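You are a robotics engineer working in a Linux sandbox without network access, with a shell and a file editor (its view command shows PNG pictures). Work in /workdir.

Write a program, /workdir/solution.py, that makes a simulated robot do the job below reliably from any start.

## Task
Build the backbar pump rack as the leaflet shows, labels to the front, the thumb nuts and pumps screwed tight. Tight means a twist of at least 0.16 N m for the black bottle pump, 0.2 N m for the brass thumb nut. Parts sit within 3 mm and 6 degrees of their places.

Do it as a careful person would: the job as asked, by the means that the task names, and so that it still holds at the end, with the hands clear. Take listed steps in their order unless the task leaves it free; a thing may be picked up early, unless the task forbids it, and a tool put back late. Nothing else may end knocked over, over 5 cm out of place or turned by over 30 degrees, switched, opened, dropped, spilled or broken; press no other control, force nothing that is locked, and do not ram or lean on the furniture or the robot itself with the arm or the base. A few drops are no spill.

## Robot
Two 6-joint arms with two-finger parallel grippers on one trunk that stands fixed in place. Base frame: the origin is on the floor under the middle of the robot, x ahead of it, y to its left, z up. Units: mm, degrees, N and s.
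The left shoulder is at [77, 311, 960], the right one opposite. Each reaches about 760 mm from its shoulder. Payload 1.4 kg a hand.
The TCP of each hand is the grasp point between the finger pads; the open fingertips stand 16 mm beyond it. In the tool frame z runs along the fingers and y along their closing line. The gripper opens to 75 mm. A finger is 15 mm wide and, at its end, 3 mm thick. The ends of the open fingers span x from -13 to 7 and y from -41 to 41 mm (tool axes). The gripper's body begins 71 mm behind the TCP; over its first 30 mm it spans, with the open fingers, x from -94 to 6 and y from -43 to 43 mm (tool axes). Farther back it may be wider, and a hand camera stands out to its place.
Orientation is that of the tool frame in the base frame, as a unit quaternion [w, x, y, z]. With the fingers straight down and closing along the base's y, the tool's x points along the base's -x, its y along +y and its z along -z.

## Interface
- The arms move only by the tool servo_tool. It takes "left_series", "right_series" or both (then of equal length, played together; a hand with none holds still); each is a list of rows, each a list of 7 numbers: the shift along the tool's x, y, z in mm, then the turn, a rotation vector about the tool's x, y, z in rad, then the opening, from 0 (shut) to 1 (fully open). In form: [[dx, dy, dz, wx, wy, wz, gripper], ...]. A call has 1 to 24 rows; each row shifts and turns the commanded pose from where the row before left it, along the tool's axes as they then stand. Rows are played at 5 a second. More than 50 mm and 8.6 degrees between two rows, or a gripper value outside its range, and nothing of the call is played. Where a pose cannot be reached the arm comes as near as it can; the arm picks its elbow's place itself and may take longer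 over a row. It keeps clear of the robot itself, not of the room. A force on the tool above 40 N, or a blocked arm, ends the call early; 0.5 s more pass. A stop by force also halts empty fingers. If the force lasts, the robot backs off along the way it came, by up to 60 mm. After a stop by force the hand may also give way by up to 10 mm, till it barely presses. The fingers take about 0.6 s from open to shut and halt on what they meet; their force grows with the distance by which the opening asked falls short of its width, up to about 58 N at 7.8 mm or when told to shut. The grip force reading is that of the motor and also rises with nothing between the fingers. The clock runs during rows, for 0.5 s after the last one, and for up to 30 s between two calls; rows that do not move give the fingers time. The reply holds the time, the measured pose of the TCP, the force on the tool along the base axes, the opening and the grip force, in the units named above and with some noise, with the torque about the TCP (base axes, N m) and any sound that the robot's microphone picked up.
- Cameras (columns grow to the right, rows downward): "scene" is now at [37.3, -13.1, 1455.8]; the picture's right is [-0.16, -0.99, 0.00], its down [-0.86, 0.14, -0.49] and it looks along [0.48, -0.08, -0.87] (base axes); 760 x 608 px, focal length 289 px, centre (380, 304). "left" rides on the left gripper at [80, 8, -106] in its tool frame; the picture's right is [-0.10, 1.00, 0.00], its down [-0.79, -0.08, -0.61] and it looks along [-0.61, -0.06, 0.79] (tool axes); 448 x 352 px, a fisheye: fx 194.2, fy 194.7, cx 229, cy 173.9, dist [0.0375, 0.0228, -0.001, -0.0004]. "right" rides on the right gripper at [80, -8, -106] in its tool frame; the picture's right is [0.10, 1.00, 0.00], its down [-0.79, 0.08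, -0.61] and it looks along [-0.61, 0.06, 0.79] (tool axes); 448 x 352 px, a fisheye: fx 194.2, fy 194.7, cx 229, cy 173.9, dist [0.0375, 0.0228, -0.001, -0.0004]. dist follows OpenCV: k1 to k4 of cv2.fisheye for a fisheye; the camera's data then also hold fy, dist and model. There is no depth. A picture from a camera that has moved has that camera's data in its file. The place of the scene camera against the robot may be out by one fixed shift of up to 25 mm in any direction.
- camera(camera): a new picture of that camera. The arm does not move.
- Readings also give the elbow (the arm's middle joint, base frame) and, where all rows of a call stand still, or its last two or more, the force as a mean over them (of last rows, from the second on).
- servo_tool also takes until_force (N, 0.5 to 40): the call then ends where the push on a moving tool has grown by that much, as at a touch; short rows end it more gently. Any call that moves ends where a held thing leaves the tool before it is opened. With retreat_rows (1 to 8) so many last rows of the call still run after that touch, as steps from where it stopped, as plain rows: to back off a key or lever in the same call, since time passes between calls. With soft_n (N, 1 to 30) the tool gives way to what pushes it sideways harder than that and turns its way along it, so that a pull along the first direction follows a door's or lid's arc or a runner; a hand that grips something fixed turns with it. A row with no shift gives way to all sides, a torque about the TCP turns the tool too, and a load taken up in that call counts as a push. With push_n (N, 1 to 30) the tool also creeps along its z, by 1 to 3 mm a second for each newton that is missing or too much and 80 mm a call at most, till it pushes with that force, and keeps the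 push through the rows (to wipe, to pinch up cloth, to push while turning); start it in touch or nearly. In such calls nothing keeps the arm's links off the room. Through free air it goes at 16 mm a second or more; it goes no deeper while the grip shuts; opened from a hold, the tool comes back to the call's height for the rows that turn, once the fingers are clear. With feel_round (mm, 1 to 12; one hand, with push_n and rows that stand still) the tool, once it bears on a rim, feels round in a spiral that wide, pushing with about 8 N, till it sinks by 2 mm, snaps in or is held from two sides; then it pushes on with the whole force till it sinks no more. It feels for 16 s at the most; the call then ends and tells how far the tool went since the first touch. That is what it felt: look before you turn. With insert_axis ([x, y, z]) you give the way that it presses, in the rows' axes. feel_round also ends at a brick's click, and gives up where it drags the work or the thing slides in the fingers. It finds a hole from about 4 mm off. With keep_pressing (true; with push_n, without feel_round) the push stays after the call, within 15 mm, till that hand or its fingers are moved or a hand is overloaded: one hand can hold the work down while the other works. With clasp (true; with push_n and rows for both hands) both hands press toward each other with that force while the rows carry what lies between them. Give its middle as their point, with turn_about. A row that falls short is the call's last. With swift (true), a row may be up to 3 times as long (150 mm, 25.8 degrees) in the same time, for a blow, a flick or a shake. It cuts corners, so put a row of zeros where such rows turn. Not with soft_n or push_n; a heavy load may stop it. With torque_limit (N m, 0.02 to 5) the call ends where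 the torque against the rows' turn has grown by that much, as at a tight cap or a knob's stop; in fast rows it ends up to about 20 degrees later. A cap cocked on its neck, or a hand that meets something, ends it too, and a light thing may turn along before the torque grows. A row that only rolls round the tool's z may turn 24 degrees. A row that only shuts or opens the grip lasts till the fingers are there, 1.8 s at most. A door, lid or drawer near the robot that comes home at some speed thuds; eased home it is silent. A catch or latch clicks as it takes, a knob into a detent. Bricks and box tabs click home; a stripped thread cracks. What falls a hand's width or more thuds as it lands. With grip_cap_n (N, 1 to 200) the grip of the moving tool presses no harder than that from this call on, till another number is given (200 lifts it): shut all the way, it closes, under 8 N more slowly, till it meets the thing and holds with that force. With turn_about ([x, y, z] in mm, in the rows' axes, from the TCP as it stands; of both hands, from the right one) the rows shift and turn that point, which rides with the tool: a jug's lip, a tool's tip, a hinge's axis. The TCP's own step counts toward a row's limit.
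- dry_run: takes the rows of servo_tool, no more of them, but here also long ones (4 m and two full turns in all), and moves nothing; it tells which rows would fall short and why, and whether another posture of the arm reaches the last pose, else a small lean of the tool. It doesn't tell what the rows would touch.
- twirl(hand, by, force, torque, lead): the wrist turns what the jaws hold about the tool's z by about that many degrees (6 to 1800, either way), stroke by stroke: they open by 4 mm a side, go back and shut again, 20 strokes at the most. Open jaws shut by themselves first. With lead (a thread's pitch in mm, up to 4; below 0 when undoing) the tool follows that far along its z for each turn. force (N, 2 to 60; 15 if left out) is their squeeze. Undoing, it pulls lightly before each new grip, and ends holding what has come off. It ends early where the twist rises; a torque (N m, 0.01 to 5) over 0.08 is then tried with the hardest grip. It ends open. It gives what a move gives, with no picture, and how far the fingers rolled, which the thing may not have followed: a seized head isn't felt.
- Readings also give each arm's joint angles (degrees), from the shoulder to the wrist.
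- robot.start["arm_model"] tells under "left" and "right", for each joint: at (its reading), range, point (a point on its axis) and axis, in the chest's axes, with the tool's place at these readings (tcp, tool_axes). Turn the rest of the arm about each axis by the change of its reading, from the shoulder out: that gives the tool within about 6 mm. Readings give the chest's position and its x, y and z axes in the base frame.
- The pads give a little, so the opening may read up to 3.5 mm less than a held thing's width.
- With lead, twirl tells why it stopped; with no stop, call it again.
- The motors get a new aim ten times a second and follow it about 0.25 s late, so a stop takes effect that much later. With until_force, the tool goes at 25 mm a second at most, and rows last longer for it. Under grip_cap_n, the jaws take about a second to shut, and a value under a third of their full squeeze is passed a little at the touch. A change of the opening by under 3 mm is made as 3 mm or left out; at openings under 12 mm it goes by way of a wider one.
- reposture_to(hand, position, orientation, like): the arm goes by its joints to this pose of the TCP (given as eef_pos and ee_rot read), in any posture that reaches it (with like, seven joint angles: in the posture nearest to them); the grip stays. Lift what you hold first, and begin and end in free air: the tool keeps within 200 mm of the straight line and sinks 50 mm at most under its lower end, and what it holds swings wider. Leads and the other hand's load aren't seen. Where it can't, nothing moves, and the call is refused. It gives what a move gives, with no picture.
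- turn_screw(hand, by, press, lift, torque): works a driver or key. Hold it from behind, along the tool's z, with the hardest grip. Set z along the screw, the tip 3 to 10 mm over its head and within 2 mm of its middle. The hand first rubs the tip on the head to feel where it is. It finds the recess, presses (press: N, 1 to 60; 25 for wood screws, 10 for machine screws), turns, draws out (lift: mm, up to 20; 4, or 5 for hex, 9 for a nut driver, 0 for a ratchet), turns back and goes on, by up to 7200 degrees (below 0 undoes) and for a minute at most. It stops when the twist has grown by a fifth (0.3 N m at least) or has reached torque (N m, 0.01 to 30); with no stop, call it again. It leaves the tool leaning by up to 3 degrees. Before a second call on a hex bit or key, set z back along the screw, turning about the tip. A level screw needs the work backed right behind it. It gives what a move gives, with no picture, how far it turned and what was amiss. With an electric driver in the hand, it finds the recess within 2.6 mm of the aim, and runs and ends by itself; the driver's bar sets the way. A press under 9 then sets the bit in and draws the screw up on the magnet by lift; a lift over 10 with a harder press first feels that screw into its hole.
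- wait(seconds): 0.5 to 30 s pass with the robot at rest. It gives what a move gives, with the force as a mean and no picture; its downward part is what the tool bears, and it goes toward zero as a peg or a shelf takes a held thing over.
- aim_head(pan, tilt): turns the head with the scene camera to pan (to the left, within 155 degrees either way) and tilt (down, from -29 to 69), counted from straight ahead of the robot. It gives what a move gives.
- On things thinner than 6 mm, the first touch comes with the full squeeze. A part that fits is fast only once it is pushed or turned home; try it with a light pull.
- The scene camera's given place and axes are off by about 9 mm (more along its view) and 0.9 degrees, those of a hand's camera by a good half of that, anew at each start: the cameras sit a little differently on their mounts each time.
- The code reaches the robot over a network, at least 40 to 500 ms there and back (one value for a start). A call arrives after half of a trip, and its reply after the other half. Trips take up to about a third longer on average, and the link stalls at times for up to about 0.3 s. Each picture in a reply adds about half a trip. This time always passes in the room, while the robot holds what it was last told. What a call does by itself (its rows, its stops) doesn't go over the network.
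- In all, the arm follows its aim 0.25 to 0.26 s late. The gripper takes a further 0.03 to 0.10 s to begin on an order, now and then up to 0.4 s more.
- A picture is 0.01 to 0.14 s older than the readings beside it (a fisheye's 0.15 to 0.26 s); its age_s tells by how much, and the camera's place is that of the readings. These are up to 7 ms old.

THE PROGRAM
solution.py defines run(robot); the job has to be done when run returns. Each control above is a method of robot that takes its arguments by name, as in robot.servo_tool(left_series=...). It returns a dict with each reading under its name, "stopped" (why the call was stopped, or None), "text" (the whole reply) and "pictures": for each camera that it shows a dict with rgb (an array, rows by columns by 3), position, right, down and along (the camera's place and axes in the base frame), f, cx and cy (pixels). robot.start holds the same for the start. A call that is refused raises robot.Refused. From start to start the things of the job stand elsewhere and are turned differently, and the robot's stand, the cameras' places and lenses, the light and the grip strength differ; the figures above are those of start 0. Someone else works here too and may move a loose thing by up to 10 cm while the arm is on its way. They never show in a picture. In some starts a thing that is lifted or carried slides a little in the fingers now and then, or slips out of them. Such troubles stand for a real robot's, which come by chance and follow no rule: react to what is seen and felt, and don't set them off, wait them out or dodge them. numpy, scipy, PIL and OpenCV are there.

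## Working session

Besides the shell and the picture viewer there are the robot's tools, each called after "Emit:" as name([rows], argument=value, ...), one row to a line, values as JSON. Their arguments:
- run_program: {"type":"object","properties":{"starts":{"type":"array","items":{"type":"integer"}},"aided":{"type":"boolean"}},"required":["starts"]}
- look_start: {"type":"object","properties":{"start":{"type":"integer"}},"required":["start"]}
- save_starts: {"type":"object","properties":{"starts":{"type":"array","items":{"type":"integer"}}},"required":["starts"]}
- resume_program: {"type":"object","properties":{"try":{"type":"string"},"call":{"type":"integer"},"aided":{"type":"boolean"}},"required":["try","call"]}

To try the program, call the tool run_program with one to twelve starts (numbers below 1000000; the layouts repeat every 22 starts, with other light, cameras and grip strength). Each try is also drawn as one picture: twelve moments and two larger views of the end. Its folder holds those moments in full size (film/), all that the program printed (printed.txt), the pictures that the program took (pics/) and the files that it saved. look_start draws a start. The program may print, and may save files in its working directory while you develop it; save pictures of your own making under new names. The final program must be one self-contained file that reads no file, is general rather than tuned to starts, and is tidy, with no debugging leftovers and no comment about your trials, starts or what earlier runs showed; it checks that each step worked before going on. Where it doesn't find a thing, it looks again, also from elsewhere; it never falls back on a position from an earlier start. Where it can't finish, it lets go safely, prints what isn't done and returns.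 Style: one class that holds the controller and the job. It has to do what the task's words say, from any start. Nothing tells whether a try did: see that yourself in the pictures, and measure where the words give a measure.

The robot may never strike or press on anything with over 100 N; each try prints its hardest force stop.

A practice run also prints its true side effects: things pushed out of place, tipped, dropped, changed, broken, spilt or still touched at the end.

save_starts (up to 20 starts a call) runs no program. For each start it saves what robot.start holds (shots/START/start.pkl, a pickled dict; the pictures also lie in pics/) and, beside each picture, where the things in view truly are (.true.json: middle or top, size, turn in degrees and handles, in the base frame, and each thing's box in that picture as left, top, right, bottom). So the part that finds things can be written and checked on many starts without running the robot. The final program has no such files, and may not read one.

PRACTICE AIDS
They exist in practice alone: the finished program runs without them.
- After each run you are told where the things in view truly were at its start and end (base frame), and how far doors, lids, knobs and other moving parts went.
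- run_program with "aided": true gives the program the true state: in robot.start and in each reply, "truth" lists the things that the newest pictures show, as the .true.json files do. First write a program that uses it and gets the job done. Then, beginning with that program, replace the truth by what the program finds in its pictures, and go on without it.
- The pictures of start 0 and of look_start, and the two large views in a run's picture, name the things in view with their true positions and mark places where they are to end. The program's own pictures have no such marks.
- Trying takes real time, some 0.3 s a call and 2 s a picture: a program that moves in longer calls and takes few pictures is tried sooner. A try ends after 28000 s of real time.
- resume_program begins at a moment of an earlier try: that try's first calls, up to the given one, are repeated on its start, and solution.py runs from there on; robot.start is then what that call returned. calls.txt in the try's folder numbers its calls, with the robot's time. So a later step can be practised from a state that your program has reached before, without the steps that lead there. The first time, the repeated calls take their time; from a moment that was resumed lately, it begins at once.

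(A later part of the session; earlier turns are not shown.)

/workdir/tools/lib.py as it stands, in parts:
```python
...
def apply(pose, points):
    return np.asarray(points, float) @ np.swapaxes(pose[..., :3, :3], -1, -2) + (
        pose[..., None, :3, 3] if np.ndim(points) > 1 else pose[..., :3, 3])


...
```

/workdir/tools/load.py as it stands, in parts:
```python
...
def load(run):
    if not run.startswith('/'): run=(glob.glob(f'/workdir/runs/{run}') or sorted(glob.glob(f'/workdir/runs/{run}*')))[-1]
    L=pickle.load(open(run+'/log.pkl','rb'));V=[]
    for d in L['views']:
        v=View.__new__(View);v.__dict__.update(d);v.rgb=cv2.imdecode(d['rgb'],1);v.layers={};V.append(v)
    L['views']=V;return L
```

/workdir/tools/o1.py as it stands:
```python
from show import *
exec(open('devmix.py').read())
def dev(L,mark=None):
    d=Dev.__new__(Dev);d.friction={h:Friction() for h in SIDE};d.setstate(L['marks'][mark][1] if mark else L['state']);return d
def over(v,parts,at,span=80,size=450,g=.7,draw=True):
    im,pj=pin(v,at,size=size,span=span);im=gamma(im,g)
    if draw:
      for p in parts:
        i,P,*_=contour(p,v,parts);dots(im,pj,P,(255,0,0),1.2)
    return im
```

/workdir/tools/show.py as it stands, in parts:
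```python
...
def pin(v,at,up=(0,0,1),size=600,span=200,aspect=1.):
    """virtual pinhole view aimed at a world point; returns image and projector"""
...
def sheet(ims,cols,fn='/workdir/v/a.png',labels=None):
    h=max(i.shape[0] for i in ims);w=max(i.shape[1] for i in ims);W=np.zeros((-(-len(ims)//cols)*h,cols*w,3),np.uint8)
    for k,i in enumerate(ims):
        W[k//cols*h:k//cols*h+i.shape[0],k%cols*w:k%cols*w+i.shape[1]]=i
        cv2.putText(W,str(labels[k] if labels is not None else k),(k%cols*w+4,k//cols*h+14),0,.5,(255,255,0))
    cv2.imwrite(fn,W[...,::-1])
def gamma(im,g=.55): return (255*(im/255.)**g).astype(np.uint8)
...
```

```bash
cd /workdir; grep -h -E "DROP|LANDED" runs/037_start{4,5,6,7,8,9,10,11}/log.txt | grep LANDED | sed -E "s/'name': //; s/'handles.*//; s/'box.*//" | cut -c1-260 | sort | head -100
```

```text
LANDED grate [   3.82 -129.73  161.51] [  53.01 -340.15   16.8 ] {'steel drip grate', 'centre': [633.0, -366.0, 752.0], 'size': [188.0, 40.0, 25.0], 'yaw': 1.0, 'tilt': 0, 'foot_top_z': [740.0, 765.0]}
LANDED grate [  11.35 -332.59  141.61] [  17.   -363.41   15.43] {'steel drip grate', 'centre': [579.0, -307.0, 752.0], 'size': [188.0, 40.0, 25.0], 'yaw': 20.0, 'tilt': 0, 'foot_top_z': [740.0, 765.0]}
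LANDED grate [  27.27 -369.1    93.77] [  30.55 -371.86   19.19] {'steel drip grate', 'centre': [548.0, -304.0, 752.0], 'size': [188.0, 40.0, 25.0], 'yaw': -163.0, 'tilt': 0, 'foot_top_z': [740.0, 765.0]}
LANDED grate [ 40.03 -97.7  166.8 ] [ 98.93 -99.    22.1 ] {'steel drip grate', 'centre': [619.0, -40.0, 753.0], 'size': [188.0, 40.0, 25.0], 'yaw': -108.0, 'tilt': 146, 'foot_top_z': [727.0, 780.0]}
LANDED grate [-68.33 -32.11 179.85] [-73.82 -47.22  31.75] {'steel drip grate', 'centre': [448.0, -36.0, 764.0], 'size': [188.0, 40.0, 25.0], 'yaw': 90.0, 'tilt': 20, 'foot_top_z': [746.0, 783.0]}
LANDED keeper [ -31.48 -151.98  154.16] [  -1.95 -154.27   19.83] {'white keeper plate', 'centre': [530.0, -245.0, 752.0], 'size': [270.0, 40.0, 5.0], 'yaw': 13.0, 'tilt': 171, 'foot_top_z': [740.0, 765.0]}
LANDED keeper [ -44.05 -130.56  169.88] [-116.04 -114.91   24.81] {'white keeper plate', 'centre': [404.0, -54.0, 760.0], 'size': [270.0, 40.0, 5.0], 'yaw': 58.0, 'tilt': 3, 'foot_top_z': [752.0, 767.0]}
LANDED keeper [ -51.92 -180.66  155.69] [ -46.96 -182.66   20.51] {'white keeper plate', 'centre': [469.0, -275.0, 756.0], 'size': [270.0, 40.0, 5.0], 'yaw': 8.0, 'tilt': 0, 'foot_top_z': [754.0, 759.0]}
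LANDED keeper [-22.03  -4.74 154.25] [-46.38 -13.96  26.6 ] {'white keeper plate', 'centre': [484.0, 1.0, 763.0], 'size': [270.0, 40.0, 5.0], 'yaw': 86.0, 'tilt': 3, 'foot_top_z': [755.0, 772.0]}
LANDED keeper [-44.02 -31.17 200.3 ] [-38.99 -38.32  27.53] {'white keeper plate', 'centre': [476.0, 29.0, 761.0], 'size': [270.0, 40.0, 5.0], 'yaw': -62.0, 'tilt': 8, 'foot_top_z': [747.0, 775.0]}
LANDED keeper [-49.57 -58.69 187.95] [-52.31 -59.96  30.11] {'white keeper plate', 'centre': [512.0, -3.0, 766.0], 'size': [270.0, 40.0, 5.0], 'yaw': -48.0, 'tilt': 8, 'foot_top_z': [745.0, 788.0]}
LANDED nut 1 [  8.08  34.33 126.26] [ -30.85 -153.96   14.47] {'brass thumb nut', 'centre': [490.0, -143.0, 746.0], 'size': [26.0, 25.0, 13.0], 'yaw': -53.0, 'tilt': 180, 'foot_top_z': [740.0, 753.0]}
LANDED nut 1 [  8.08  34.33 126.26] [-3.89 16.14 23.74] {'brass thumb nut', 'centre': [518.0, 27.0, 754.0], 'size': [26.0, 25.0, 13.0], 'yaw': 118.0, 'tilt': 0, 'foot_top_z': [748.0, 761.0]}
LANDED nut 1 [ -8.57  65.51 145.63] [-16.43  60.67  19.56] {'brass thumb nut', 'centre': [502.0, -32.0, 754.0], 'size': [26.0, 25.0, 13.0], 'yaw': -33.0, 'tilt': 0, 'foot_top_z': [748.0, 761.0]}
LANDED nut 1 [ -8.57  65.51 145.63] [-164.81 -272.86    8.03] {'brass thumb nut', 'centre': [350.0, -364.0, 746.0], 'size': [26.0, 25.0, 13.0], 'yaw': -77.0, 'tilt': 0, 'foot_top_z': [740.0, 753.0]}
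LANDED nut 1 [ -90.08 -273.47   59.9 ] [-113.1  -139.42   18.2 ] {'brass thumb nut', 'centre': [419.0, -229.0, 752.0], 'size': [26.0, 25.0, 13.0], 'yaw': 162.0, 'tilt': 90, 'foot_top_z': [735.0, 770.0]}
LANDED nut 1 [ -90.08 -273.47   59.9 ] [-150.53 -279.8    11.05] {'brass thumb nut', 'centre': [380.0, -369.0, 746.0], 'size': [26.0, 25.0, 13.0], 'yaw': 71.0, 'tilt': 180, 'foot_top_z': [740.0, 753.0]}
LANDED nut 1 [ 15.78 132.68 164.91] [-143.92 -342.9     8.24] {'brass thumb nut', 'centre': [436.0, -370.0, 746.0], 'size': [26.0, 25.0, 13.0], 'yaw': -99.0, 'tilt': 0, 'foot_top_z': [740.0, 753.0]}
LANDED nut 1 [ 15.78 132.68 164.91] [-28.29 229.38   9.4 ] {'brass thumb nut', 'centre': [548.0, 203.0, 746.0], 'size': [26.0, 25.0, 13.0], 'yaw': -21.0, 'tilt': 180, 'foot_top_z': [740.0, 753.0]}
LANDED nut 1 [ 17.05  58.33 141.05] [ -71.98 -329.03   11.3 ] {'brass thumb nut', 'centre': [445.0, -262.0, 746.0], 'size': [26.0, 25.0, 13.0], 'yaw': -111.0, 'tilt': 0, 'foot_top_z': [740.0, 753.0]}
LANDED nut 1 [ 17.05  58.33 141.05] [-40.42  31.7   26.65] {'brass thumb nut', 'centre': [474.0, 99.0, 760.0], 'size': [26.0, 25.0, 13.0], 'yaw': 72.0, 'tilt': 64, 'foot_top_z': [741.0, 779.0]}
LANDED nut 1 [ 42.07 122.05 175.7 ] [ -66.81 -223.46   11.6 ] {'brass thumb nut', 'centre': [452.0, -163.0, 746.0], 'size': [26.0, 25.0, 13.0], 'yaw': -175.0, 'tilt': 0, 'foot_top_z': [740.0, 753.0]}
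LANDED nut 1 [ 42.07 122.05 175.7 ] [50.39 73.58 22.43] {'brass thumb nut', 'centre': [572.0, 133.0, 754.0], 'size': [26.0, 25.0, 13.0], 'yaw': -134.0, 'tilt': 180, 'foot_top_z': [748.0, 761.0]}
LANDED nut 1 [ 42.59 122.93 155.14] [ 31.48 129.64  26.6 ] {'brass thumb nut', 'centre': [597.0, 186.0, 760.0], 'size': [26.0, 25.0, 13.0], 'yaw': -96.0, 'tilt': 90, 'foot_top_z': [743.0, 778.0]}
LANDED nut 1 [ 42.59 122.93 155.14] [-101.05 -340.18    7.64] {'brass thumb nut', 'centre': [461.0, -283.0, 746.0], 'size': [26.0, 25.0, 13.0], 'yaw': -76.0, 'tilt': 0, 'foot_top_z': [740.0, 753.0]}
LANDED nut 1 [-15.5  -26.94 121.48] [-41.23 -86.96  21.74] {'brass thumb nut', 'centre': [489.0, -72.0, 758.0], 'size': [26.0, 25.0, 13.0], 'yaw': 22.0, 'tilt': 161, 'foot_top_z': [747.0, 770.0]}
LANDED nut 1 [-15.5  -26.94 121.48] [-48.21 -55.97  17.62] {'brass thumb nut', 'centre': [482.0, -41.0, 754.0], 'size': [26.0, 25.0, 13.0], 'yaw': -46.0, 'tilt': 0, 'foot_top_z': [748.0, 761.0]}
LANDED nut 2 [  -5.03 -141.31  175.07] [-41.23 -86.96  21.74] {'brass thumb nut', 'centre': [489.0, -72.0, 758.0], 'size': [26.0, 25.0, 13.0], 'yaw': 22.0, 'tilt': 161, 'foot_top_z': [747.0, 770.0]}
LANDED nut 2 [  -5.03 -141.31  175.07] [-48.21 -55.97  17.62] {'brass thumb nut', 'centre': [482.0, -41.0, 754.0], 'size': [26.0, 25.0, 13.0], 'yaw': -46.0, 'tilt': 0, 'foot_top_z': [748.0, 761.0]}
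LANDED nut 2 [  37.95 -124.67  149.46] [ -30.85 -153.96   14.47] {'brass thumb nut', 'centre': [490.0, -143.0, 746.0], 'size': [26.0, 25.0, 13.0], 'yaw': -53.0, 'tilt': 180, 'foot_top_z': [740.0, 753.0]}
LANDED nut 2 [  37.95 -124.67  149.46] [-3.89 16.14 23.74] {'brass thumb nut', 'centre': [518.0, 27.0, 754.0], 'size': [26.0, 25.0, 13.0], 'yaw': 118.0, 'tilt': 0, 'foot_top_z': [748.0, 761.0]}
LANDED nut 2 [ -61.91 -221.64   98.88] [ -66.81 -223.46   11.6 ] {'brass thumb nut', 'centre': [452.0, -163.0, 746.0], 'size': [26.0, 25.0, 13.0], 'yaw': -175.0, 'tilt': 0, 'foot_top_z': [740.0, 753.0]}
LANDED nut 2 [ -61.91 -221.64   98.88] [50.39 73.58 22.43] {'brass thumb nut', 'centre': [572.0, 133.0, 754.0], 'size': [26.0, 25.0, 13.0], 'yaw': -134.0, 'tilt': 180, 'foot_top_z': [748.0, 761.0]}
LANDED nut 2 [ -63.76 -312.2    73.07] [ -71.98 -329.03   11.3 ] {'brass thumb nut', 'centre': [445.0, -262.0, 746.0], 'size': [26.0, 25.0, 13.0], 'yaw': -111.0, 'tilt': 0, 'foot_top_z': [740.0, 753.0]}
LANDED nut 2 [ -63.76 -312.2    73.07] [-40.42  31.7   26.65] {'brass thumb nut', 'centre': [474.0, 99.0, 760.0], 'size': [26.0, 25.0, 13.0], 'yaw': 72.0, 'tilt': 64, 'foot_top_z': [741.0, 779.0]}
LANDED nut 2 [-100.63 -337.38   42.91] [ 31.48 129.64  26.6 ] {'brass thumb nut', 'centre': [597.0, 186.0, 760.0], 'size': [26.0, 25.0, 13.0], 'yaw': -96.0, 'tilt': 90, 'foot_top_z': [743.0, 778.0]}
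LANDED nut 2 [-100.63 -337.38   42.91] [-101.05 -340.18    7.64] {'brass thumb nut', 'centre': [461.0, -283.0, 746.0], 'size': [26.0, 25.0, 13.0], 'yaw': -76.0, 'tilt': 0, 'foot_top_z': [740.0, 753.0]}
LANDED nut 2 [-53.04 -85.04  87.37] [-113.1  -139.42   18.2 ] {'brass thumb nut', 'centre': [419.0, -229.0, 752.0], 'size': [26.0, 25.0, 13.0], 'yaw': 162.0, 'tilt': 90, 'foot_top_z': [735.0, 770.0]}
LANDED nut 2 [-53.04 -85.04  87.37] [-150.53 -279.8    11.05] {'brass thumb nut', 'centre': [380.0, -369.0, 746.0], 'size': [26.0, 25.0, 13.0], 'yaw': 71.0, 'tilt': 180, 'foot_top_z': [740.0, 753.0]}
LANDED orange bottle [  1.09 353.4  155.02] [  7.71 348.14  64.99] {'orange backbar bottle', 'centre': [539.0, 363.0, 801.0], 'size': [48.0, 48.0, 123.0], 'yaw': 179.0, 'tilt': 0, 'foot_top_z': [740.0, 863.0]}
LANDED orange bottle [ -2.8  198.58  89.34] [-34.61 135.8   43.85] {'orange backbar bottle', 'centre': [488.0, 196.0, 777.0], 'size': [48.0, 48.0, 123.0], 'yaw': -105.0, 'tilt': 77, 'foot_top_z': [740.0, 815.0]}
LANDED orange bottle [ -3.42  19.31 174.98] [ -2.66 -49.72  47.98] {'orange backbar bottle', 'centre': [562.0, 7.0, 783.0], 'size': [48.0, 48.0, 123.0], 'yaw': -163.0, 'tilt': 85, 'foot_top_z': [748.0, 818.0]}
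LANDED orange bottle [ -8.97 233.08 173.5 ] [-114.78  158.25   44.47] {'orange backbar bottle', 'centre': [399.0, 225.0, 779.0], 'size': [48.0, 48.0, 123.0], 'yaw': -36.0, 'tilt': 107, 'foot_top_z': [733.0, 826.0]}
LANDED orange bottle [ 94.95 136.34 163.93] [ 88.32 210.65  30.93] {'orange backbar bottle', 'centre': [665.0, 185.0, 766.0], 'size': [48.0, 48.0, 123.0], 'yaw': -51.0, 'tilt': 90, 'foot_top_z': [740.0, 792.0]}
LANDED orange bottle [-67.06 152.72  61.05] [-98.79 108.63  40.64] {'orange backbar bottle', 'centre': [424.0, 120.0, 773.0], 'size': [48.0, 48.0, 123.0], 'yaw': 173.0, 'tilt': 90, 'foot_top_z': [740.0, 805.0]}
LANDED orange bottle [-88.36 201.36 159.9 ] [-179.59  271.85   30.89] {'orange backbar bottle', 'centre': [357.0, 183.0, 764.0], 'size': [48.0, 48.0, 123.0], 'yaw': -43.0, 'tilt': 90, 'foot_top_z': [740.0, 788.0]}
LANDED orange bottle [21.95 16.66 96.82] [-26.81 -43.48  42.17] {'orange backbar bottle', 'centre': [491.0, -136.0, 777.0], 'size': [48.0, 48.0, 123.0], 'yaw': 0.0, 'tilt': 85, 'foot_top_z': [748.0, 807.0]}
LANDED orange tag [-102.23  -30.1    71.44] [-96.24 -22.14   9.61] {'orange name tag', 'centre': [468.0, 35.0, 746.0], 'size': [50.0, 5.0, 36.0], 'yaw': -88.0, 'tilt': 89, 'foot_top_z': [740.0, 751.0]}
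LANDED orange tag [-102.54  -35.95   71.86] [-99.98  -3.76  23.31] {'orange name tag', 'centre': [421.0, 57.0, 758.0], 'size': [50.0, 5.0, 36.0], 'yaw': -84.0, 'tilt': 0, 'foot_top_z': [740.0, 776.0]}
LANDED orange tag [-104.16  -43.75   66.05] [-95.17 -68.87  23.39] {'orange name tag', 'centre': [420.0, -2.0, 758.0], 'size': [50.0, 5.0, 36.0], 'yaw': -88.0, 'tilt': 0, 'foot_top_z': [740.0, 776.0]}
LANDED orange tag [-139.88  -20.19   36.51] [-127.19  -20.53    8.48] {'orange name tag', 'centre': [406.0, -110.0, 742.0], 'size': [50.0, 5.0, 36.0], 'yaw': -106.0, 'tilt': 90, 'foot_top_z': [740.0, 745.0]}
LANDED orange tag [-66.3  -0.   42.8] [-43.22   3.03  13.63] {'orange name tag', 'centre': [487.0, 18.0, 750.0], 'size': [50.0, 5.0, 36.0], 'yaw': -90.0, 'tilt': 90, 'foot_top_z': [748.0, 753.0]}
LANDED orange tag [-69.51  -1.86  45.65] [-96.   -15.19  20.67] {'orange name tag', 'centre': [482.0, -42.0, 758.0], 'size': [50.0, 5.0, 36.0], 'yaw': -100.0, 'tilt': 0, 'foot_top_z': [740.0, 776.0]}
LANDED orange tag [-86.8   12.62  63.55] [-94.75  18.88   5.94] {'orange name tag', 'centre': [423.0, -73.0, 742.0], 'size': [50.0, 5.0, 36.0], 'yaw': -88.0, 'tilt': 90, 'foot_top_z': [740.0, 745.0]}
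LANDED orange tag [-87.84 -16.96  61.24] [-129.75  -26.47   24.39] {'orange name tag', 'centre': [392.0, -15.0, 758.0], 'size': [50.0, 5.0, 36.0], 'yaw': -91.0, 'tilt': 0, 'foot_top_z': [740.0, 776.0]}
LANDED pan [  -3.55 -179.83  176.24] [   7.57 -260.86   12.16] {'black drip pan', 'centre': [587.0, -287.0, 748.0], 'size': [200.0, 49.0, 16.0], 'yaw': 1.0, 'tilt': 0, 'foot_top_z': [740.0, 756.0]}
LANDED pan [ -43.74 -193.61  149.89] [ -32.85 -210.53   29.74] {'black drip pan', 'centre': [483.0, -303.0, 765.0], 'size': [200.0, 49.0, 16.0], 'yaw': -146.0, 'tilt': 15, 'foot_top_z': [740.0, 790.0]}
LANDED pan [-39.67 -13.63 107.07] [-104.35  -25.02   24.83] {'black drip pan', 'centre': [426.0, -10.0, 762.0], 'size': [200.0, 49.0, 16.0], 'yaw': 72.0, 'tilt': 17, 'foot_top_z': [740.0, 784.0]}
LANDED pan [-40.39 -14.14 109.28] [-102.39  -49.31   15.01] {'black drip pan', 'centre': [419.0, -38.0, 748.0], 'size': [200.0, 49.0, 16.0], 'yaw': 89.0, 'tilt': 0, 'foot_top_z': [740.0, 756.0]}
LANDED pan [-60.29 -19.57 150.46] [-107.39  -29.4    27.75] {'black drip pan', 'centre': [426.0, -119.0, 761.0], 'size': [200.0, 49.0, 16.0], 'yaw': 82.0, 'tilt': 17, 'foot_top_z': [742.0, 780.0]}
LANDED pump 1 [ 33.79 169.81 242.93] [ 11.54 142.3   22.87] {'black bottle pump', 'centre': [525.0, 210.0, 755.0], 'size': [32.0, 44.0, 139.0], 'yaw': -51.0, 'tilt': 77, 'foot_top_z': [718.0, 792.0]}
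LANDED pump 1 [ 33.79 169.81 242.93] [-58.3  148.87  16.54] {'black bottle pump', 'centre': [455.0, 216.0, 750.0], 'size': [32.0, 44.0, 139.0], 'yaw': -69.0, 'tilt': 83, 'foot_top_z': [719.0, 781.0]}
LANDED pump 1 [ 42.3  -0.  237.5] [  5.27 177.18  26.52] {'black bottle pump', 'centre': [528.0, 188.0, 756.0], 'size': [32.0, 44.0, 139.0], 'yaw': -116.0, 'tilt': 90, 'foot_top_z': [740.0, 772.0]}
LANDED pump 1 [ 42.3  -0.  237.5] [ 16.89 -29.81  41.12] {'black bottle pump', 'centre': [539.0, -19.0, 771.0], 'size': [32.0, 44.0, 139.0], 'yaw': -91.0, 'tilt': 101, 'foot_top_z': [738.0, 803.0]}
LANDED pump 1 [ 44.11 106.56 242.06] [-69.01 219.    18.49] {'black bottle pump', 'centre': [497.0, 276.0, 753.0], 'size': [32.0, 44.0, 139.0], 'yaw': -86.0, 'tilt': 89, 'foot_top_z': [727.0, 778.0]}
LANDED pump 1 [ 44.11 106.56 242.06] [53.64 52.66 48.51] {'black bottle pump', 'centre': [619.0, 109.0, 782.0], 'size': [32.0, 44.0, 139.0], 'yaw': 64.0, 'tilt': 111, 'foot_top_z': [739.0, 825.0]}
LANDED pump 1 [ 45.73  17.65 239.84] [ 20.   281.03  35.68] {'black bottle pump', 'centre': [541.0, 188.0, 769.0], 'size': [32.0, 44.0, 139.0], 'yaw': 99.0, 'tilt': 103, 'foot_top_z': [729.0, 809.0]}
LANDED pump 1 [ 45.73  17.65 239.84] [90.04 -3.26 30.53] {'black bottle pump', 'centre': [608.0, -97.0, 763.0], 'size': [32.0, 44.0, 139.0], 'yaw': 71.0, 'tilt': 101, 'foot_top_z': [730.0, 795.0]}
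LANDED pump 2 [  6.79 256.13 219.07] [ 41.42 288.95  86.34] {'black bottle pump', 'centre': [579.0, 198.0, 816.0], 'size': [32.0, 44.0, 139.0], 'yaw': -90.0, 'tilt': 0, 'foot_top_z': [747.0, 886.0]}
LANDED pump 2 [  6.79 256.13 219.07] [ 72.7  258.53  23.68] {'black bottle pump', 'centre': [609.0, 167.0, 753.0], 'size': [32.0, 44.0, 139.0], 'yaw': 64.0, 'tilt': 89, 'foot_top_z': [727.0, 778.0]}
LANDED pump 2 [  6.79 256.13 219.07] [-93.07 131.77  27.63] {'black bottle pump', 'centre': [442.0, 42.0, 760.0], 'size': [32.0, 44.0, 139.0], 'yaw': -60.0, 'tilt': 91, 'foot_top_z': [734.0, 786.0]}
LANDED pump 2 [  9.04  62.01 260.72] [-24.87  44.37  40.56] {'black bottle pump', 'centre': [553.0, 18.0, 777.0], 'size': [32.0, 44.0, 139.0], 'yaw': -71.0, 'tilt': 99, 'foot_top_z': [740.0, 814.0]}
LANDED pump 2 [  9.04  62.01 260.72] [42.46 86.94 36.41] {'black bottle pump', 'centre': [620.0, 61.0, 772.0], 'size': [32.0, 44.0, 139.0], 'yaw': -40.0, 'tilt': 83, 'foot_top_z': [744.0, 801.0]}
LANDED pump 2 [ 44.38 110.35 241.77] [  9.72 252.14  76.93] {'black bottle pump', 'centre': [534.0, 312.0, 809.0], 'size': [32.0, 44.0, 139.0], 'yaw': -76.0, 'tilt': 180, 'foot_top_z': [740.0, 879.0]}
LANDED pump 2 [ 44.38 110.35 241.77] [ 97.94 126.    22.46] {'black bottle pump', 'centre': [620.0, 185.0, 753.0], 'size': [32.0, 44.0, 139.0], 'yaw': -1.0, 'tilt': 89, 'foot_top_z': [727.0, 778.0]}
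LANDED pump 2 [ 44.92   7.65 238.54] [  0.53 -26.9   35.25] {'black bottle pump', 'centre': [531.0, -12.0, 771.0], 'size': [32.0, 44.0, 139.0], 'yaw': 178.0, 'tilt': 96, 'foot_top_z': [739.0, 802.0]}
LANDED pump 2 [ 44.92   7.65 238.54] [  1.52 202.08  17.04] {'black bottle pump', 'centre': [532.0, 217.0, 753.0], 'size': [32.0, 44.0, 139.0], 'yaw': 62.0, 'tilt': 89, 'foot_top_z': [727.0, 778.0]}
LANDED pump 3 [  1.04 181.73 236.44] [ 11.54 142.3   22.87] {'black bottle pump', 'centre': [525.0, 210.0, 755.0], 'size': [32.0, 44.0, 139.0], 'yaw': -51.0, 'tilt': 77, 'foot_top_z': [718.0, 792.0]}
LANDED pump 3 [  1.04 181.73 236.44] [-58.3  148.87  16.54] {'black bottle pump', 'centre': [455.0, 216.0, 750.0], 'size': [32.0, 44.0, 139.0], 'yaw': -69.0, 'tilt': 83, 'foot_top_z': [719.0, 781.0]}
LANDED pump 3 [ 19.97 146.14 242.06] [  0.53 -26.9   35.25] {'black bottle pump', 'centre': [531.0, -12.0, 771.0], 'size': [32.0, 44.0, 139.0], 'yaw': 178.0, 'tilt': 96, 'foot_top_z': [739.0, 802.0]}
LANDED pump 3 [ 19.97 146.14 242.06] [  1.52 202.08  17.04] {'black bottle pump', 'centre': [532.0, 217.0, 753.0], 'size': [32.0, 44.0, 139.0], 'yaw': 62.0, 'tilt': 89, 'foot_top_z': [727.0, 778.0]}
LANDED pump 3 [ 27.28 128.54 242.44] [  5.27 177.18  26.52] {'black bottle pump', 'centre': [528.0, 188.0, 756.0], 'size': [32.0, 44.0, 139.0], 'yaw': -116.0, 'tilt': 90, 'foot_top_z': [740.0, 772.0]}
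LANDED pump 3 [ 27.28 128.54 242.44] [ 16.89 -29.81  41.12] {'black bottle pump', 'centre': [539.0, -19.0, 771.0], 'size': [32.0, 44.0, 139.0], 'yaw': -91.0, 'tilt': 101, 'foot_top_z': [738.0, 803.0]}
LANDED pump 3 [ 36.42 100.45 240.37] [-24.87  44.37  40.56] {'black bottle pump', 'centre': [553.0, 18.0, 777.0], 'size': [32.0, 44.0, 139.0], 'yaw': -71.0, 'tilt': 99, 'foot_top_z': [740.0, 814.0]}
LANDED pump 3 [ 36.42 100.45 240.37] [42.46 86.94 36.41] {'black bottle pump', 'centre': [620.0, 61.0, 772.0], 'size': [32.0, 44.0, 139.0], 'yaw': -40.0, 'tilt': 83, 'foot_top_z': [744.0, 801.0]}
LANDED pump 3 [-10.42 197.77 243.47] [ 41.42 288.95  86.34] {'black bottle pump', 'centre': [579.0, 198.0, 816.0], 'size': [32.0, 44.0, 139.0], 'yaw': -90.0, 'tilt': 0, 'foot_top_z': [747.0, 886.0]}
LANDED pump 3 [-10.42 197.77 243.47] [ 72.7  258.53  23.68] {'black bottle pump', 'centre': [609.0, 167.0, 753.0], 'size': [32.0, 44.0, 139.0], 'yaw': 64.0, 'tilt': 89, 'foot_top_z': [727.0, 778.0]}
LANDED pump 3 [-10.42 197.77 243.47] [-93.07 131.77  27.63] {'black bottle pump', 'centre': [442.0, 42.0, 760.0], 'size': [32.0, 44.0, 139.0], 'yaw': -60.0, 'tilt': 91, 'foot_top_z': [734.0, 786.0]}
LANDED pump 3 [-36.77 234.3  228.38] [-69.01 219.    18.49] {'black bottle pump', 'centre': [497.0, 276.0, 753.0], 'size': [32.0, 44.0, 139.0], 'yaw': -86.0, 'tilt': 89, 'foot_top_z': [727.0, 778.0]}
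LANDED pump 3 [-36.77 234.3  228.38] [53.64 52.66 48.51] {'black bottle pump', 'centre': [619.0, 109.0, 782.0], 'size': [32.0, 44.0, 139.0], 'yaw': 64.0, 'tilt': 111, 'foot_top_z': [739.0, 825.0]}
LANDED pump 3 [-37.1  232.91 236.74] [ 20.   281.03  35.68] {'black bottle pump', 'centre': [541.0, 188.0, 769.0], 'size': [32.0, 44.0, 139.0], 'yaw': 99.0, 'tilt': 103, 'foot_top_z': [729.0, 809.0]}
LANDED pump 3 [-37.1  232.91 236.74] [90.04 -3.26 30.53] {'black bottle pump', 'centre': [608.0, -97.0, 763.0], 'size': [32.0, 44.0, 139.0], 'yaw': 71.0, 'tilt': 101, 'foot_top_z': [730.0, 795.0]}
LANDED pump 3 [-70.11 266.56 218.76] [  9.72 252.14  76.93] {'black bottle pump', 'centre': [534.0, 312.0, 809.0], 'size': [32.0, 44.0, 139.0], 'yaw': -76.0, 'tilt': 180, 'foot_top_z': [740.0, 879.0]}
LANDED pump 3 [-70.11 266.56 218.76] [ 97.94 126.    22.46] {'black bottle pump', 'centre': [620.0, 185.0, 753.0], 'size': [32.0, 44.0, 139.0], 'yaw': -1.0, 'tilt': 89, 'foot_top_z': [727.0, 778.0]}
LANDED purple bottle [ 14.11 152.29 189.04] [-72.68 145.02  36.1 ] {'purple backbar bottle', 'centre': [458.0, 160.0, 773.0], 'size': [48.0, 48.0, 123.0], 'yaw': -62.0, 'tilt': 90, 'foot_top_z': [740.0, 806.0]}
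LANDED purple bottle [ 25.26 127.76 167.83] [-18.38 189.51  37.39] {'purple backbar bottle', 'centre': [495.0, 257.0, 770.0], 'size': [48.0, 48.0, 123.0], 'yaw': 102.0, 'tilt': 90, 'foot_top_z': [740.0, 799.0]}
LANDED purple bottle [ 27.67 187.91 170.26] [105.81 223.63  37.23] {'purple backbar bottle', 'centre': [629.0, 234.0, 764.0], 'size': [48.0, 48.0, 123.0], 'yaw': 172.0, 'tilt': 90, 'foot_top_z': [740.0, 788.0]}
LANDED purple bottle [ 54.31 236.45 213.05] [ 28.17 198.02  33.75] {'purple backbar bottle', 'centre': [564.0, 107.0, 764.0], 'size': [48.0, 48.0, 123.0], 'yaw': 85.0, 'tilt': 90, 'foot_top_z': [740.0, 788.0]}
LANDED purple bottle [-140.2   301.04  151.46] [-121.18  344.06   29.47] {'purple backbar bottle', 'centre': [403.0, 405.0, 764.0], 'size': [48.0, 48.0, 123.0], 'yaw': 111.0, 'tilt': 90, 'foot_top_z': [740.0, 788.0]}
LANDED purple bottle [146.71 301.39 219.28] [135.11 375.22  33.11] {'purple backbar bottle', 'centre': [657.0, 281.0, 764.0], 'size': [48.0, 48.0, 123.0], 'yaw': 148.0, 'tilt': 90, 'foot_top_z': [740.0, 788.0]}
```

```bash
cd /workdir; for s in 23 32 35 41; do echo "== $s"; grep -n -B7 -A2 -m1 "left the tool" runs/036_start$s/log.txt | cut -c1-230; done; grep -l "left the tool" runs/03[2-7]*/log.txt; tail -30 runs/036_start32/printed.txt | cut -c1-300
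```

```text
== 23
893-835 1627   settle 2 10.59 [-1.06  0.29  0.   -0.61  0.41  0.05] [0. 0. 0. 0. 0. 0.]
894-835 1627   settle 0 10.59 [ -5.49   0.71 -10.59  -0.49   1.77   0.05] [ 0.    1.34  0.    0.   -0.22 -1.68]
895-836 1629   settle 1 1.73 [-1.31  0.34 -1.73 -0.56 -0.26 -1.14] [ 0.    0.21  0.    0.   -0.16 -0.9 ]
896-837 1631   settle 2 0.52 [-1.4  -0.29 -0.52 -0.7  -0.85 -2.1 ] [0. 0. 0. 0. 0. 0.]
897-837 1631 neared 1.49
898-838 1632 closed 11.9 32.3
899-840 1634 in hand grate 0.63 42.05 [-0.13 -0.23  1.05 -0.19  0.03  0.06] [0.37 0.33 0.19 0.28 0.5  0.82] 11.9
900:   [call 841 stopped: stopped in row 5 (right hand): the held thing left the tool; the commanded pose is now the measured one ['stopped in row 5 (right hand): the held thing left the tool; the commanded pose is now the measure
901-842 1638 TROUBLE the right arm stopped in row 5 (right hand): the held thing left the tool; the commanded pose is now the measured one
902-MARK trouble 11 0 call 842
== 32
29-52 123   settle 0 14.17 [ 2.32 -0.68  0.    0.08 -0.78  0.13] [ 0.    0.71  0.   -1.23  0.    0.74]
30-53 126   settle 1 13.0 [-0.52 -0.12  0.    0.62 -0.04 -0.11] [0. 0. 0. 0. 0. 0.]
31-53 126   settle 0 13.0 [ -2.3   -0.01 -13.     0.67   1.05  -0.11] [0.   1.03 0.   0.25 0.   0.  ]
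32-54 128   settle 1 1.71 [-0.24 -0.14 -1.71  0.61  0.03 -0.12] [0. 0. 0. 0. 0. 0.]
33-54 128 neared 1.23
34-55 129 closed 22.6 42.9
35-57 131 in hand purple bottle 0.69 63.24 [ 0.08 -0.18  1.25  0.15  0.39 -0.15] [0.35 0.25 0.22 0.21 0.43 0.39] 22.6
36:   [call 58 stopped: stopped in row 7 (left hand): the held thing left the tool; the commanded pose is now the measured one ['heard: thud', 'stopped in row 7 (left hand): the held thing left the tool; the commanded pose is now 
37-59 136 TROUBLE the left arm stopped in row 7 (left hand): the held thing left the tool; the commanded pose is now the measured one
38-MARK trouble 1 0 call 59
== 35
341-317 602   settle 0 15.31 [ -9.65  -3.2  -15.31  -0.62   2.23  -0.32] [ 0.    2.72  0.    0.    0.   -1.19]
342-318 604   settle 1 1.85 [-1.14  0.65 -1.85  0.71 -0.7  -1.36] [ 0.    0.28  0.    0.   -0.32  0.  ]
343-319 606   settle 2 1.72 [-1.07 -0.16 -1.72  0.46 -0.74 -1.47] [0.  0.3 0.  0.  0.  0. ]
344-320 608   settle 3 -0.16 [ 0.28 -0.02  0.16  0.54 -1.07 -1.48] [0. 0. 0. 0. 0. 0.]
345-320 608 neared 0.35
346-321 609 closed 24.4 46.7
347-323 610 in hand nut 2 0.45 20.88 [ 0.01  0.05  1.01  0.05  0.13 -0.  ] [0.4  0.3  0.24 0.59 1.45 1.5 ] 24.4
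348:   [call 324 stopped: stopped in row 11 (right hand): the held thing left the tool; the commanded pose is now the measured one ['stopped in row 11 (right hand): the held thing left the tool; the commanded pose is now the measu
349-325 614 TROUBLE the right arm stopped in row 11 (right hand): the held thing left the tool; the commanded pose is now the measured one
350-MARK trouble 6 0 call 325
== 41
29-52 109   settle 0 12.3 [ 4.92 -0.23  0.    0.52 -2.7   0.44] [ 0.31  0.    0.   -1.28  0.    0.  ]
30-53 111   settle 1 13.53 [-0.26  0.31 -0.    0.19 -1.63  0.81] [0. 0. 0. 0. 0. 0.]
31-53 111   settle 0 13.53 [ -4.43  -0.87 -13.53  -0.55   1.04   0.8 ] [0.   2.74 0.   0.   0.17 0.36]
32-54 113   settle 1 0.1 [ 0.4  -0.04 -0.1   0.1  -1.73  0.58] [ 0.  0.  0.  0.  0. -0.]
33-54 113 neared 0.46
34-55 115 closed 22.2 40.5
35-57 116 in hand purple bottle 0.61 74.34 [-0.04  0.09  1.66  0.47  1.11  0.5 ] [0.36 0.22 0.24 0.2  0.28 0.48] 22.2
36:   [call 58 stopped: stopped in row 17 (left hand): the held thing left the tool; the commanded pose is now the measured one ['heard: thud', 'stopped in row 17 (left hand): the held thing left the tool; the commanded pose is no
37-59 122 TROUBLE the left arm stopped in row 17 (left hand): the held thing left the tool; the commanded pose is now the measured one
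38-MARK trouble 1 0 call 59
runs/032_start1/log.txt
runs/034_start1/log.txt
runs/034_start10/log.txt
runs/034_start12/log.txt
runs/034_start16/log.txt
runs/034_start21/log.txt
runs/034_start7/log.txt
runs/034_start9/log.txt
runs/036_start23/log.txt
runs/036_start32/log.txt
runs/036_start35/log.txt
runs/036_start41/log.txt
runs/037_start0/log.txt
runs/037_start10/log.txt
runs/037_start5/log.txt
capped
```

View /workdir/runs/037_start6/film.png

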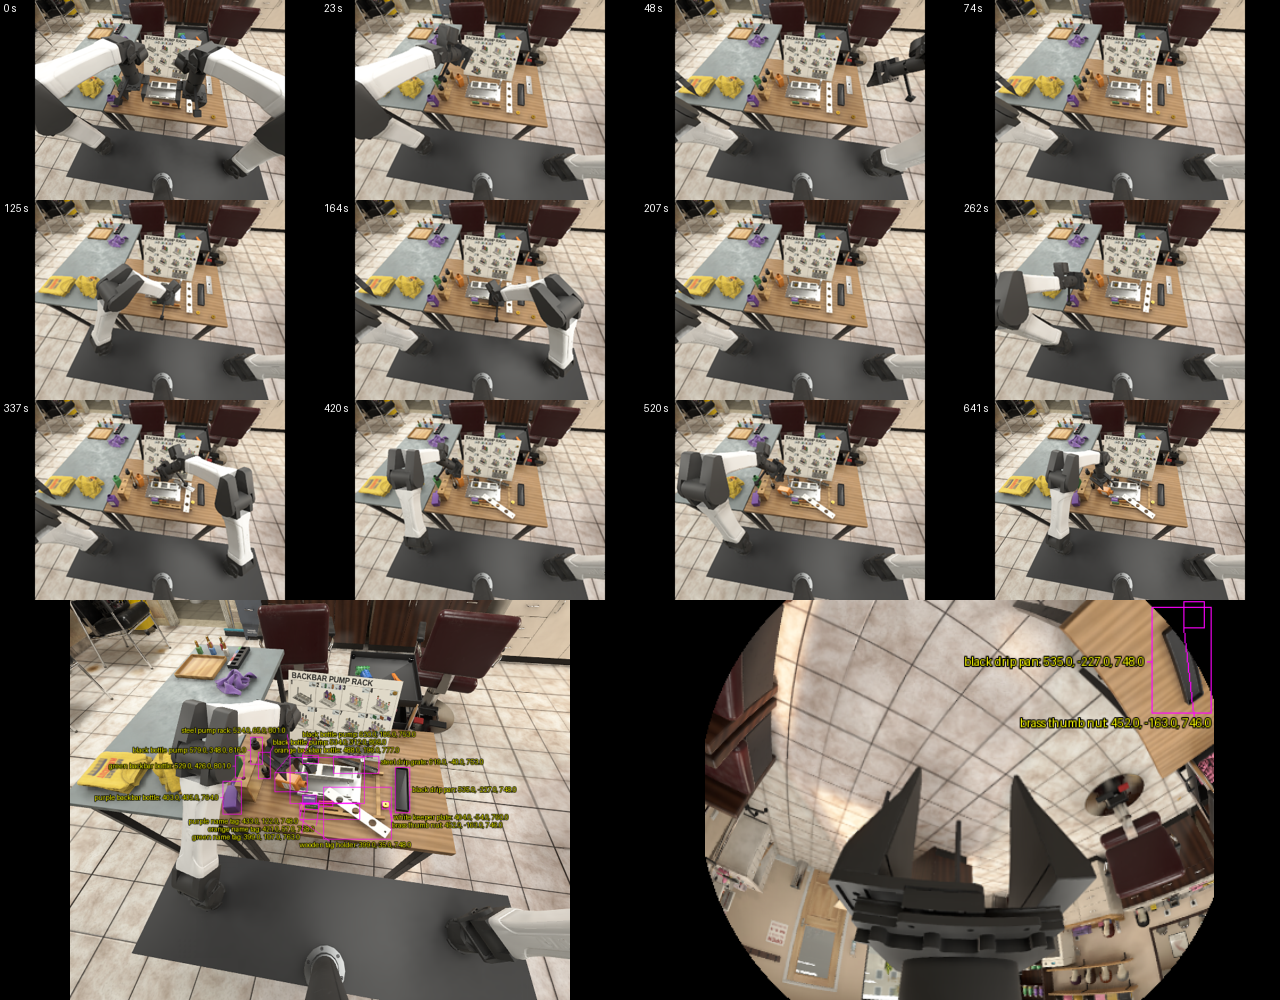

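```bash
cd /workdir/tools; cat > fv.py <<'E'
"""fv.py KIND : close views of dropped parts"""
from o1 import *
kind=sys.argv[1];span=float(sys.argv[2]);ims=[];lab=[]
for s in range(4,12):
    try: L=load(f'037_start{s}')
    except Exception as e: print(s,e);continue
    M=L['marks'];prev=M['toured'][0] if 'toured' in M else None
    if prev is None: print(s,'no tour',list(M));continue
    d=dev(L,'toured')
    for k,(n,S,kw) in M.items():
        if not k.startswith('seen'): continue
        V=[v for v in L['views'] if prev<v.call<=n];prev=n
        if kind in k:
            t=kw['truth'];at=apply(d.base['left'],t['centre']);print(s,k,len(V),at,t['yaw'],t['tilt'])
            for v in V[:int(sys.argv[3])]: ims.append(gamma(pin(v,at,size=200,span=span)[0],.8));lab.append(f"{s} t{t['tilt']}")
sheet(ims,8,labels=lab)
E
rm -f ../v/a.png; python3 fv.py tag 90 3
```

```text
4 seen purple tag 3 [-91.18  17.14   7.63] -179.0 90
4 seen orange tag 3 [-95.17 -68.87  23.39] -88.0 0
5 seen purple tag 3 [-141.92   29.11   36.05] -105.0 0
5 seen orange tag 3 [-96.   -15.19  20.67] -100.0 0
6 seen purple tag 3 [-88.36  61.36  13.65] -90.0 71
6 seen orange tag 3 [-99.98  -3.76  23.31] -84.0 0
7 seen purple tag 3 [-86.44  16.95   6.  ] -95.0 90
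7 seen orange tag 3 [-96.24 -22.14   9.61] -88.0 89
8 seen purple tag 3 [-100.19   79.96    4.79] -92.0 90
8 seen orange tag 3 [-43.22   3.03  13.63] -90.0 90
9 seen purple tag 3 [-112.13   68.63    9.08] -96.0 90
9 seen orange tag 3 [-127.19  -20.53    8.48] -106.0 90
10 seen purple tag 3 [-139.4   118.37   37.26] -105.0 0
10 seen orange tag 3 [-94.75  18.88   5.94] -88.0 90
11 seen purple tag 3 [-63.64  80.8   40.44] -92.0 17
11 seen orange tag 3 [-129.75  -26.47   24.39] -91.0 0
```

View /workdir/v/a.png

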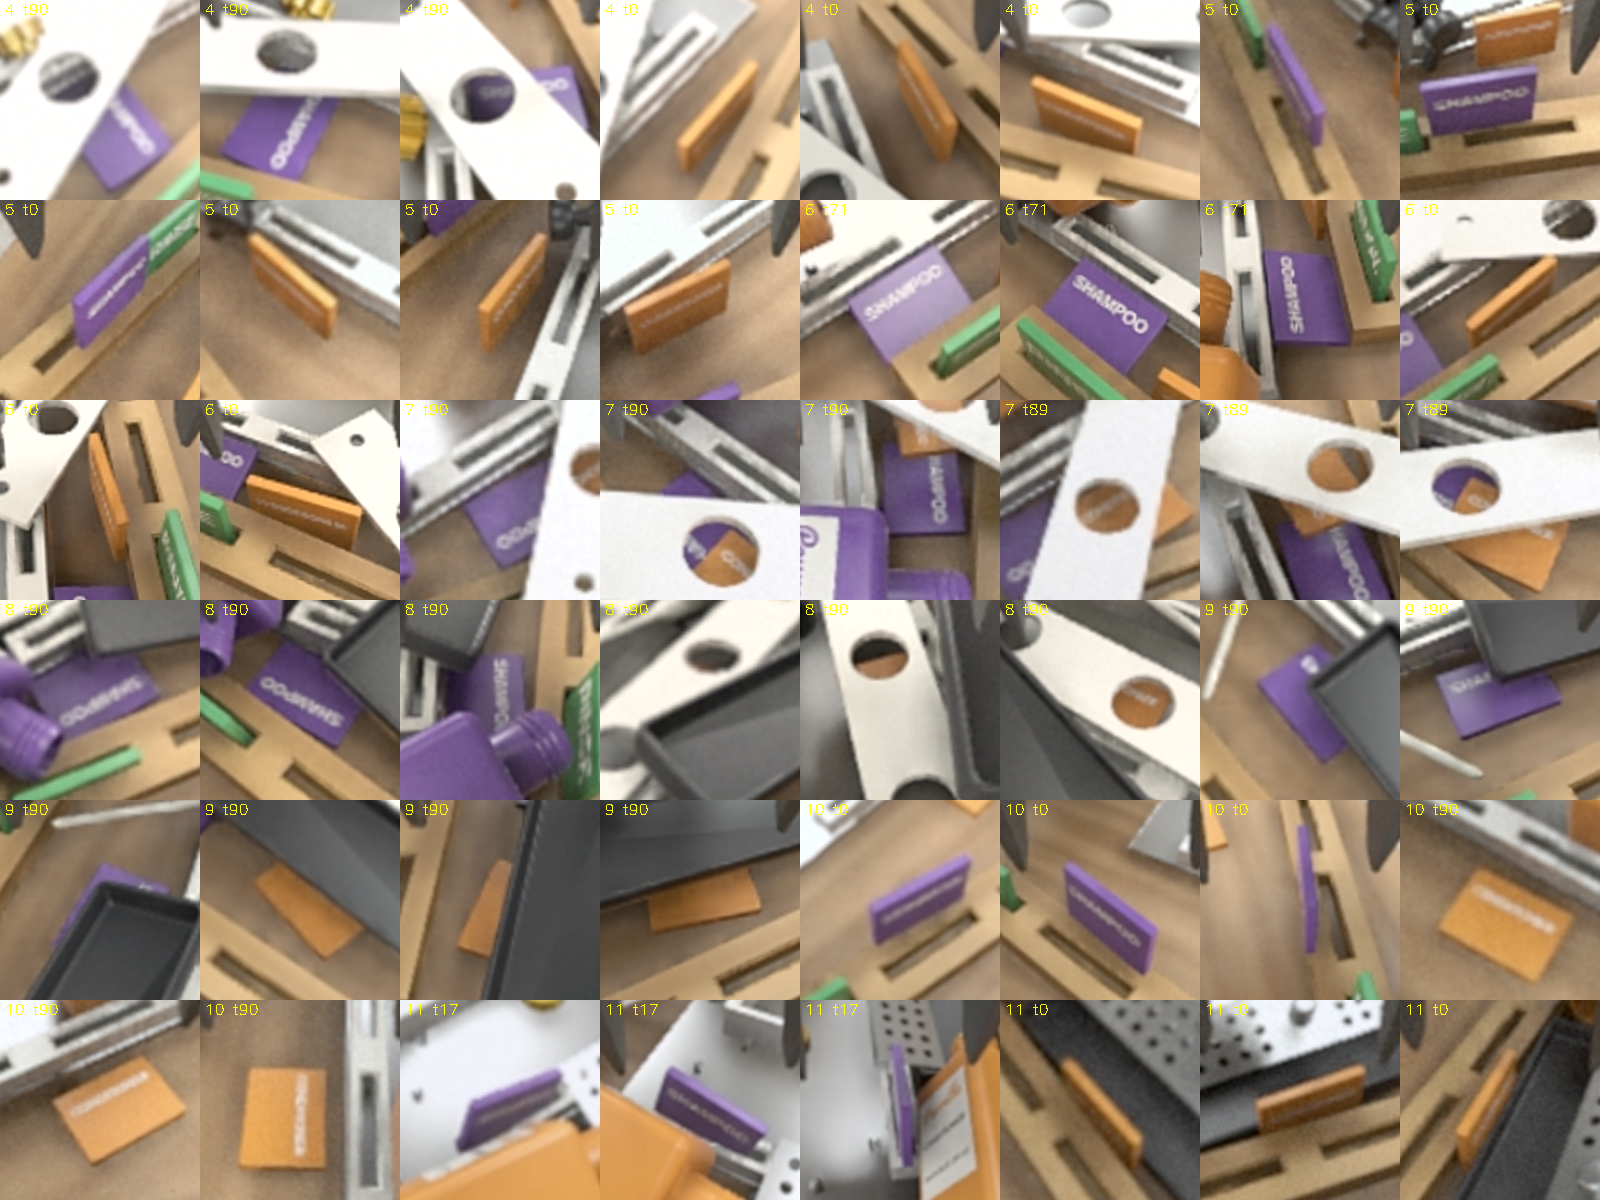

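```bash
cd /workdir/tools; rm -f ../v/*.png; python3 fv.py nut 70 3 >/dev/null; mv ../v/a.png ../v/n.png; python3 fv.py pump 190 3 > /dev/null; mv ../v/a.png ../v/p.png
```

```text
(no output)
```

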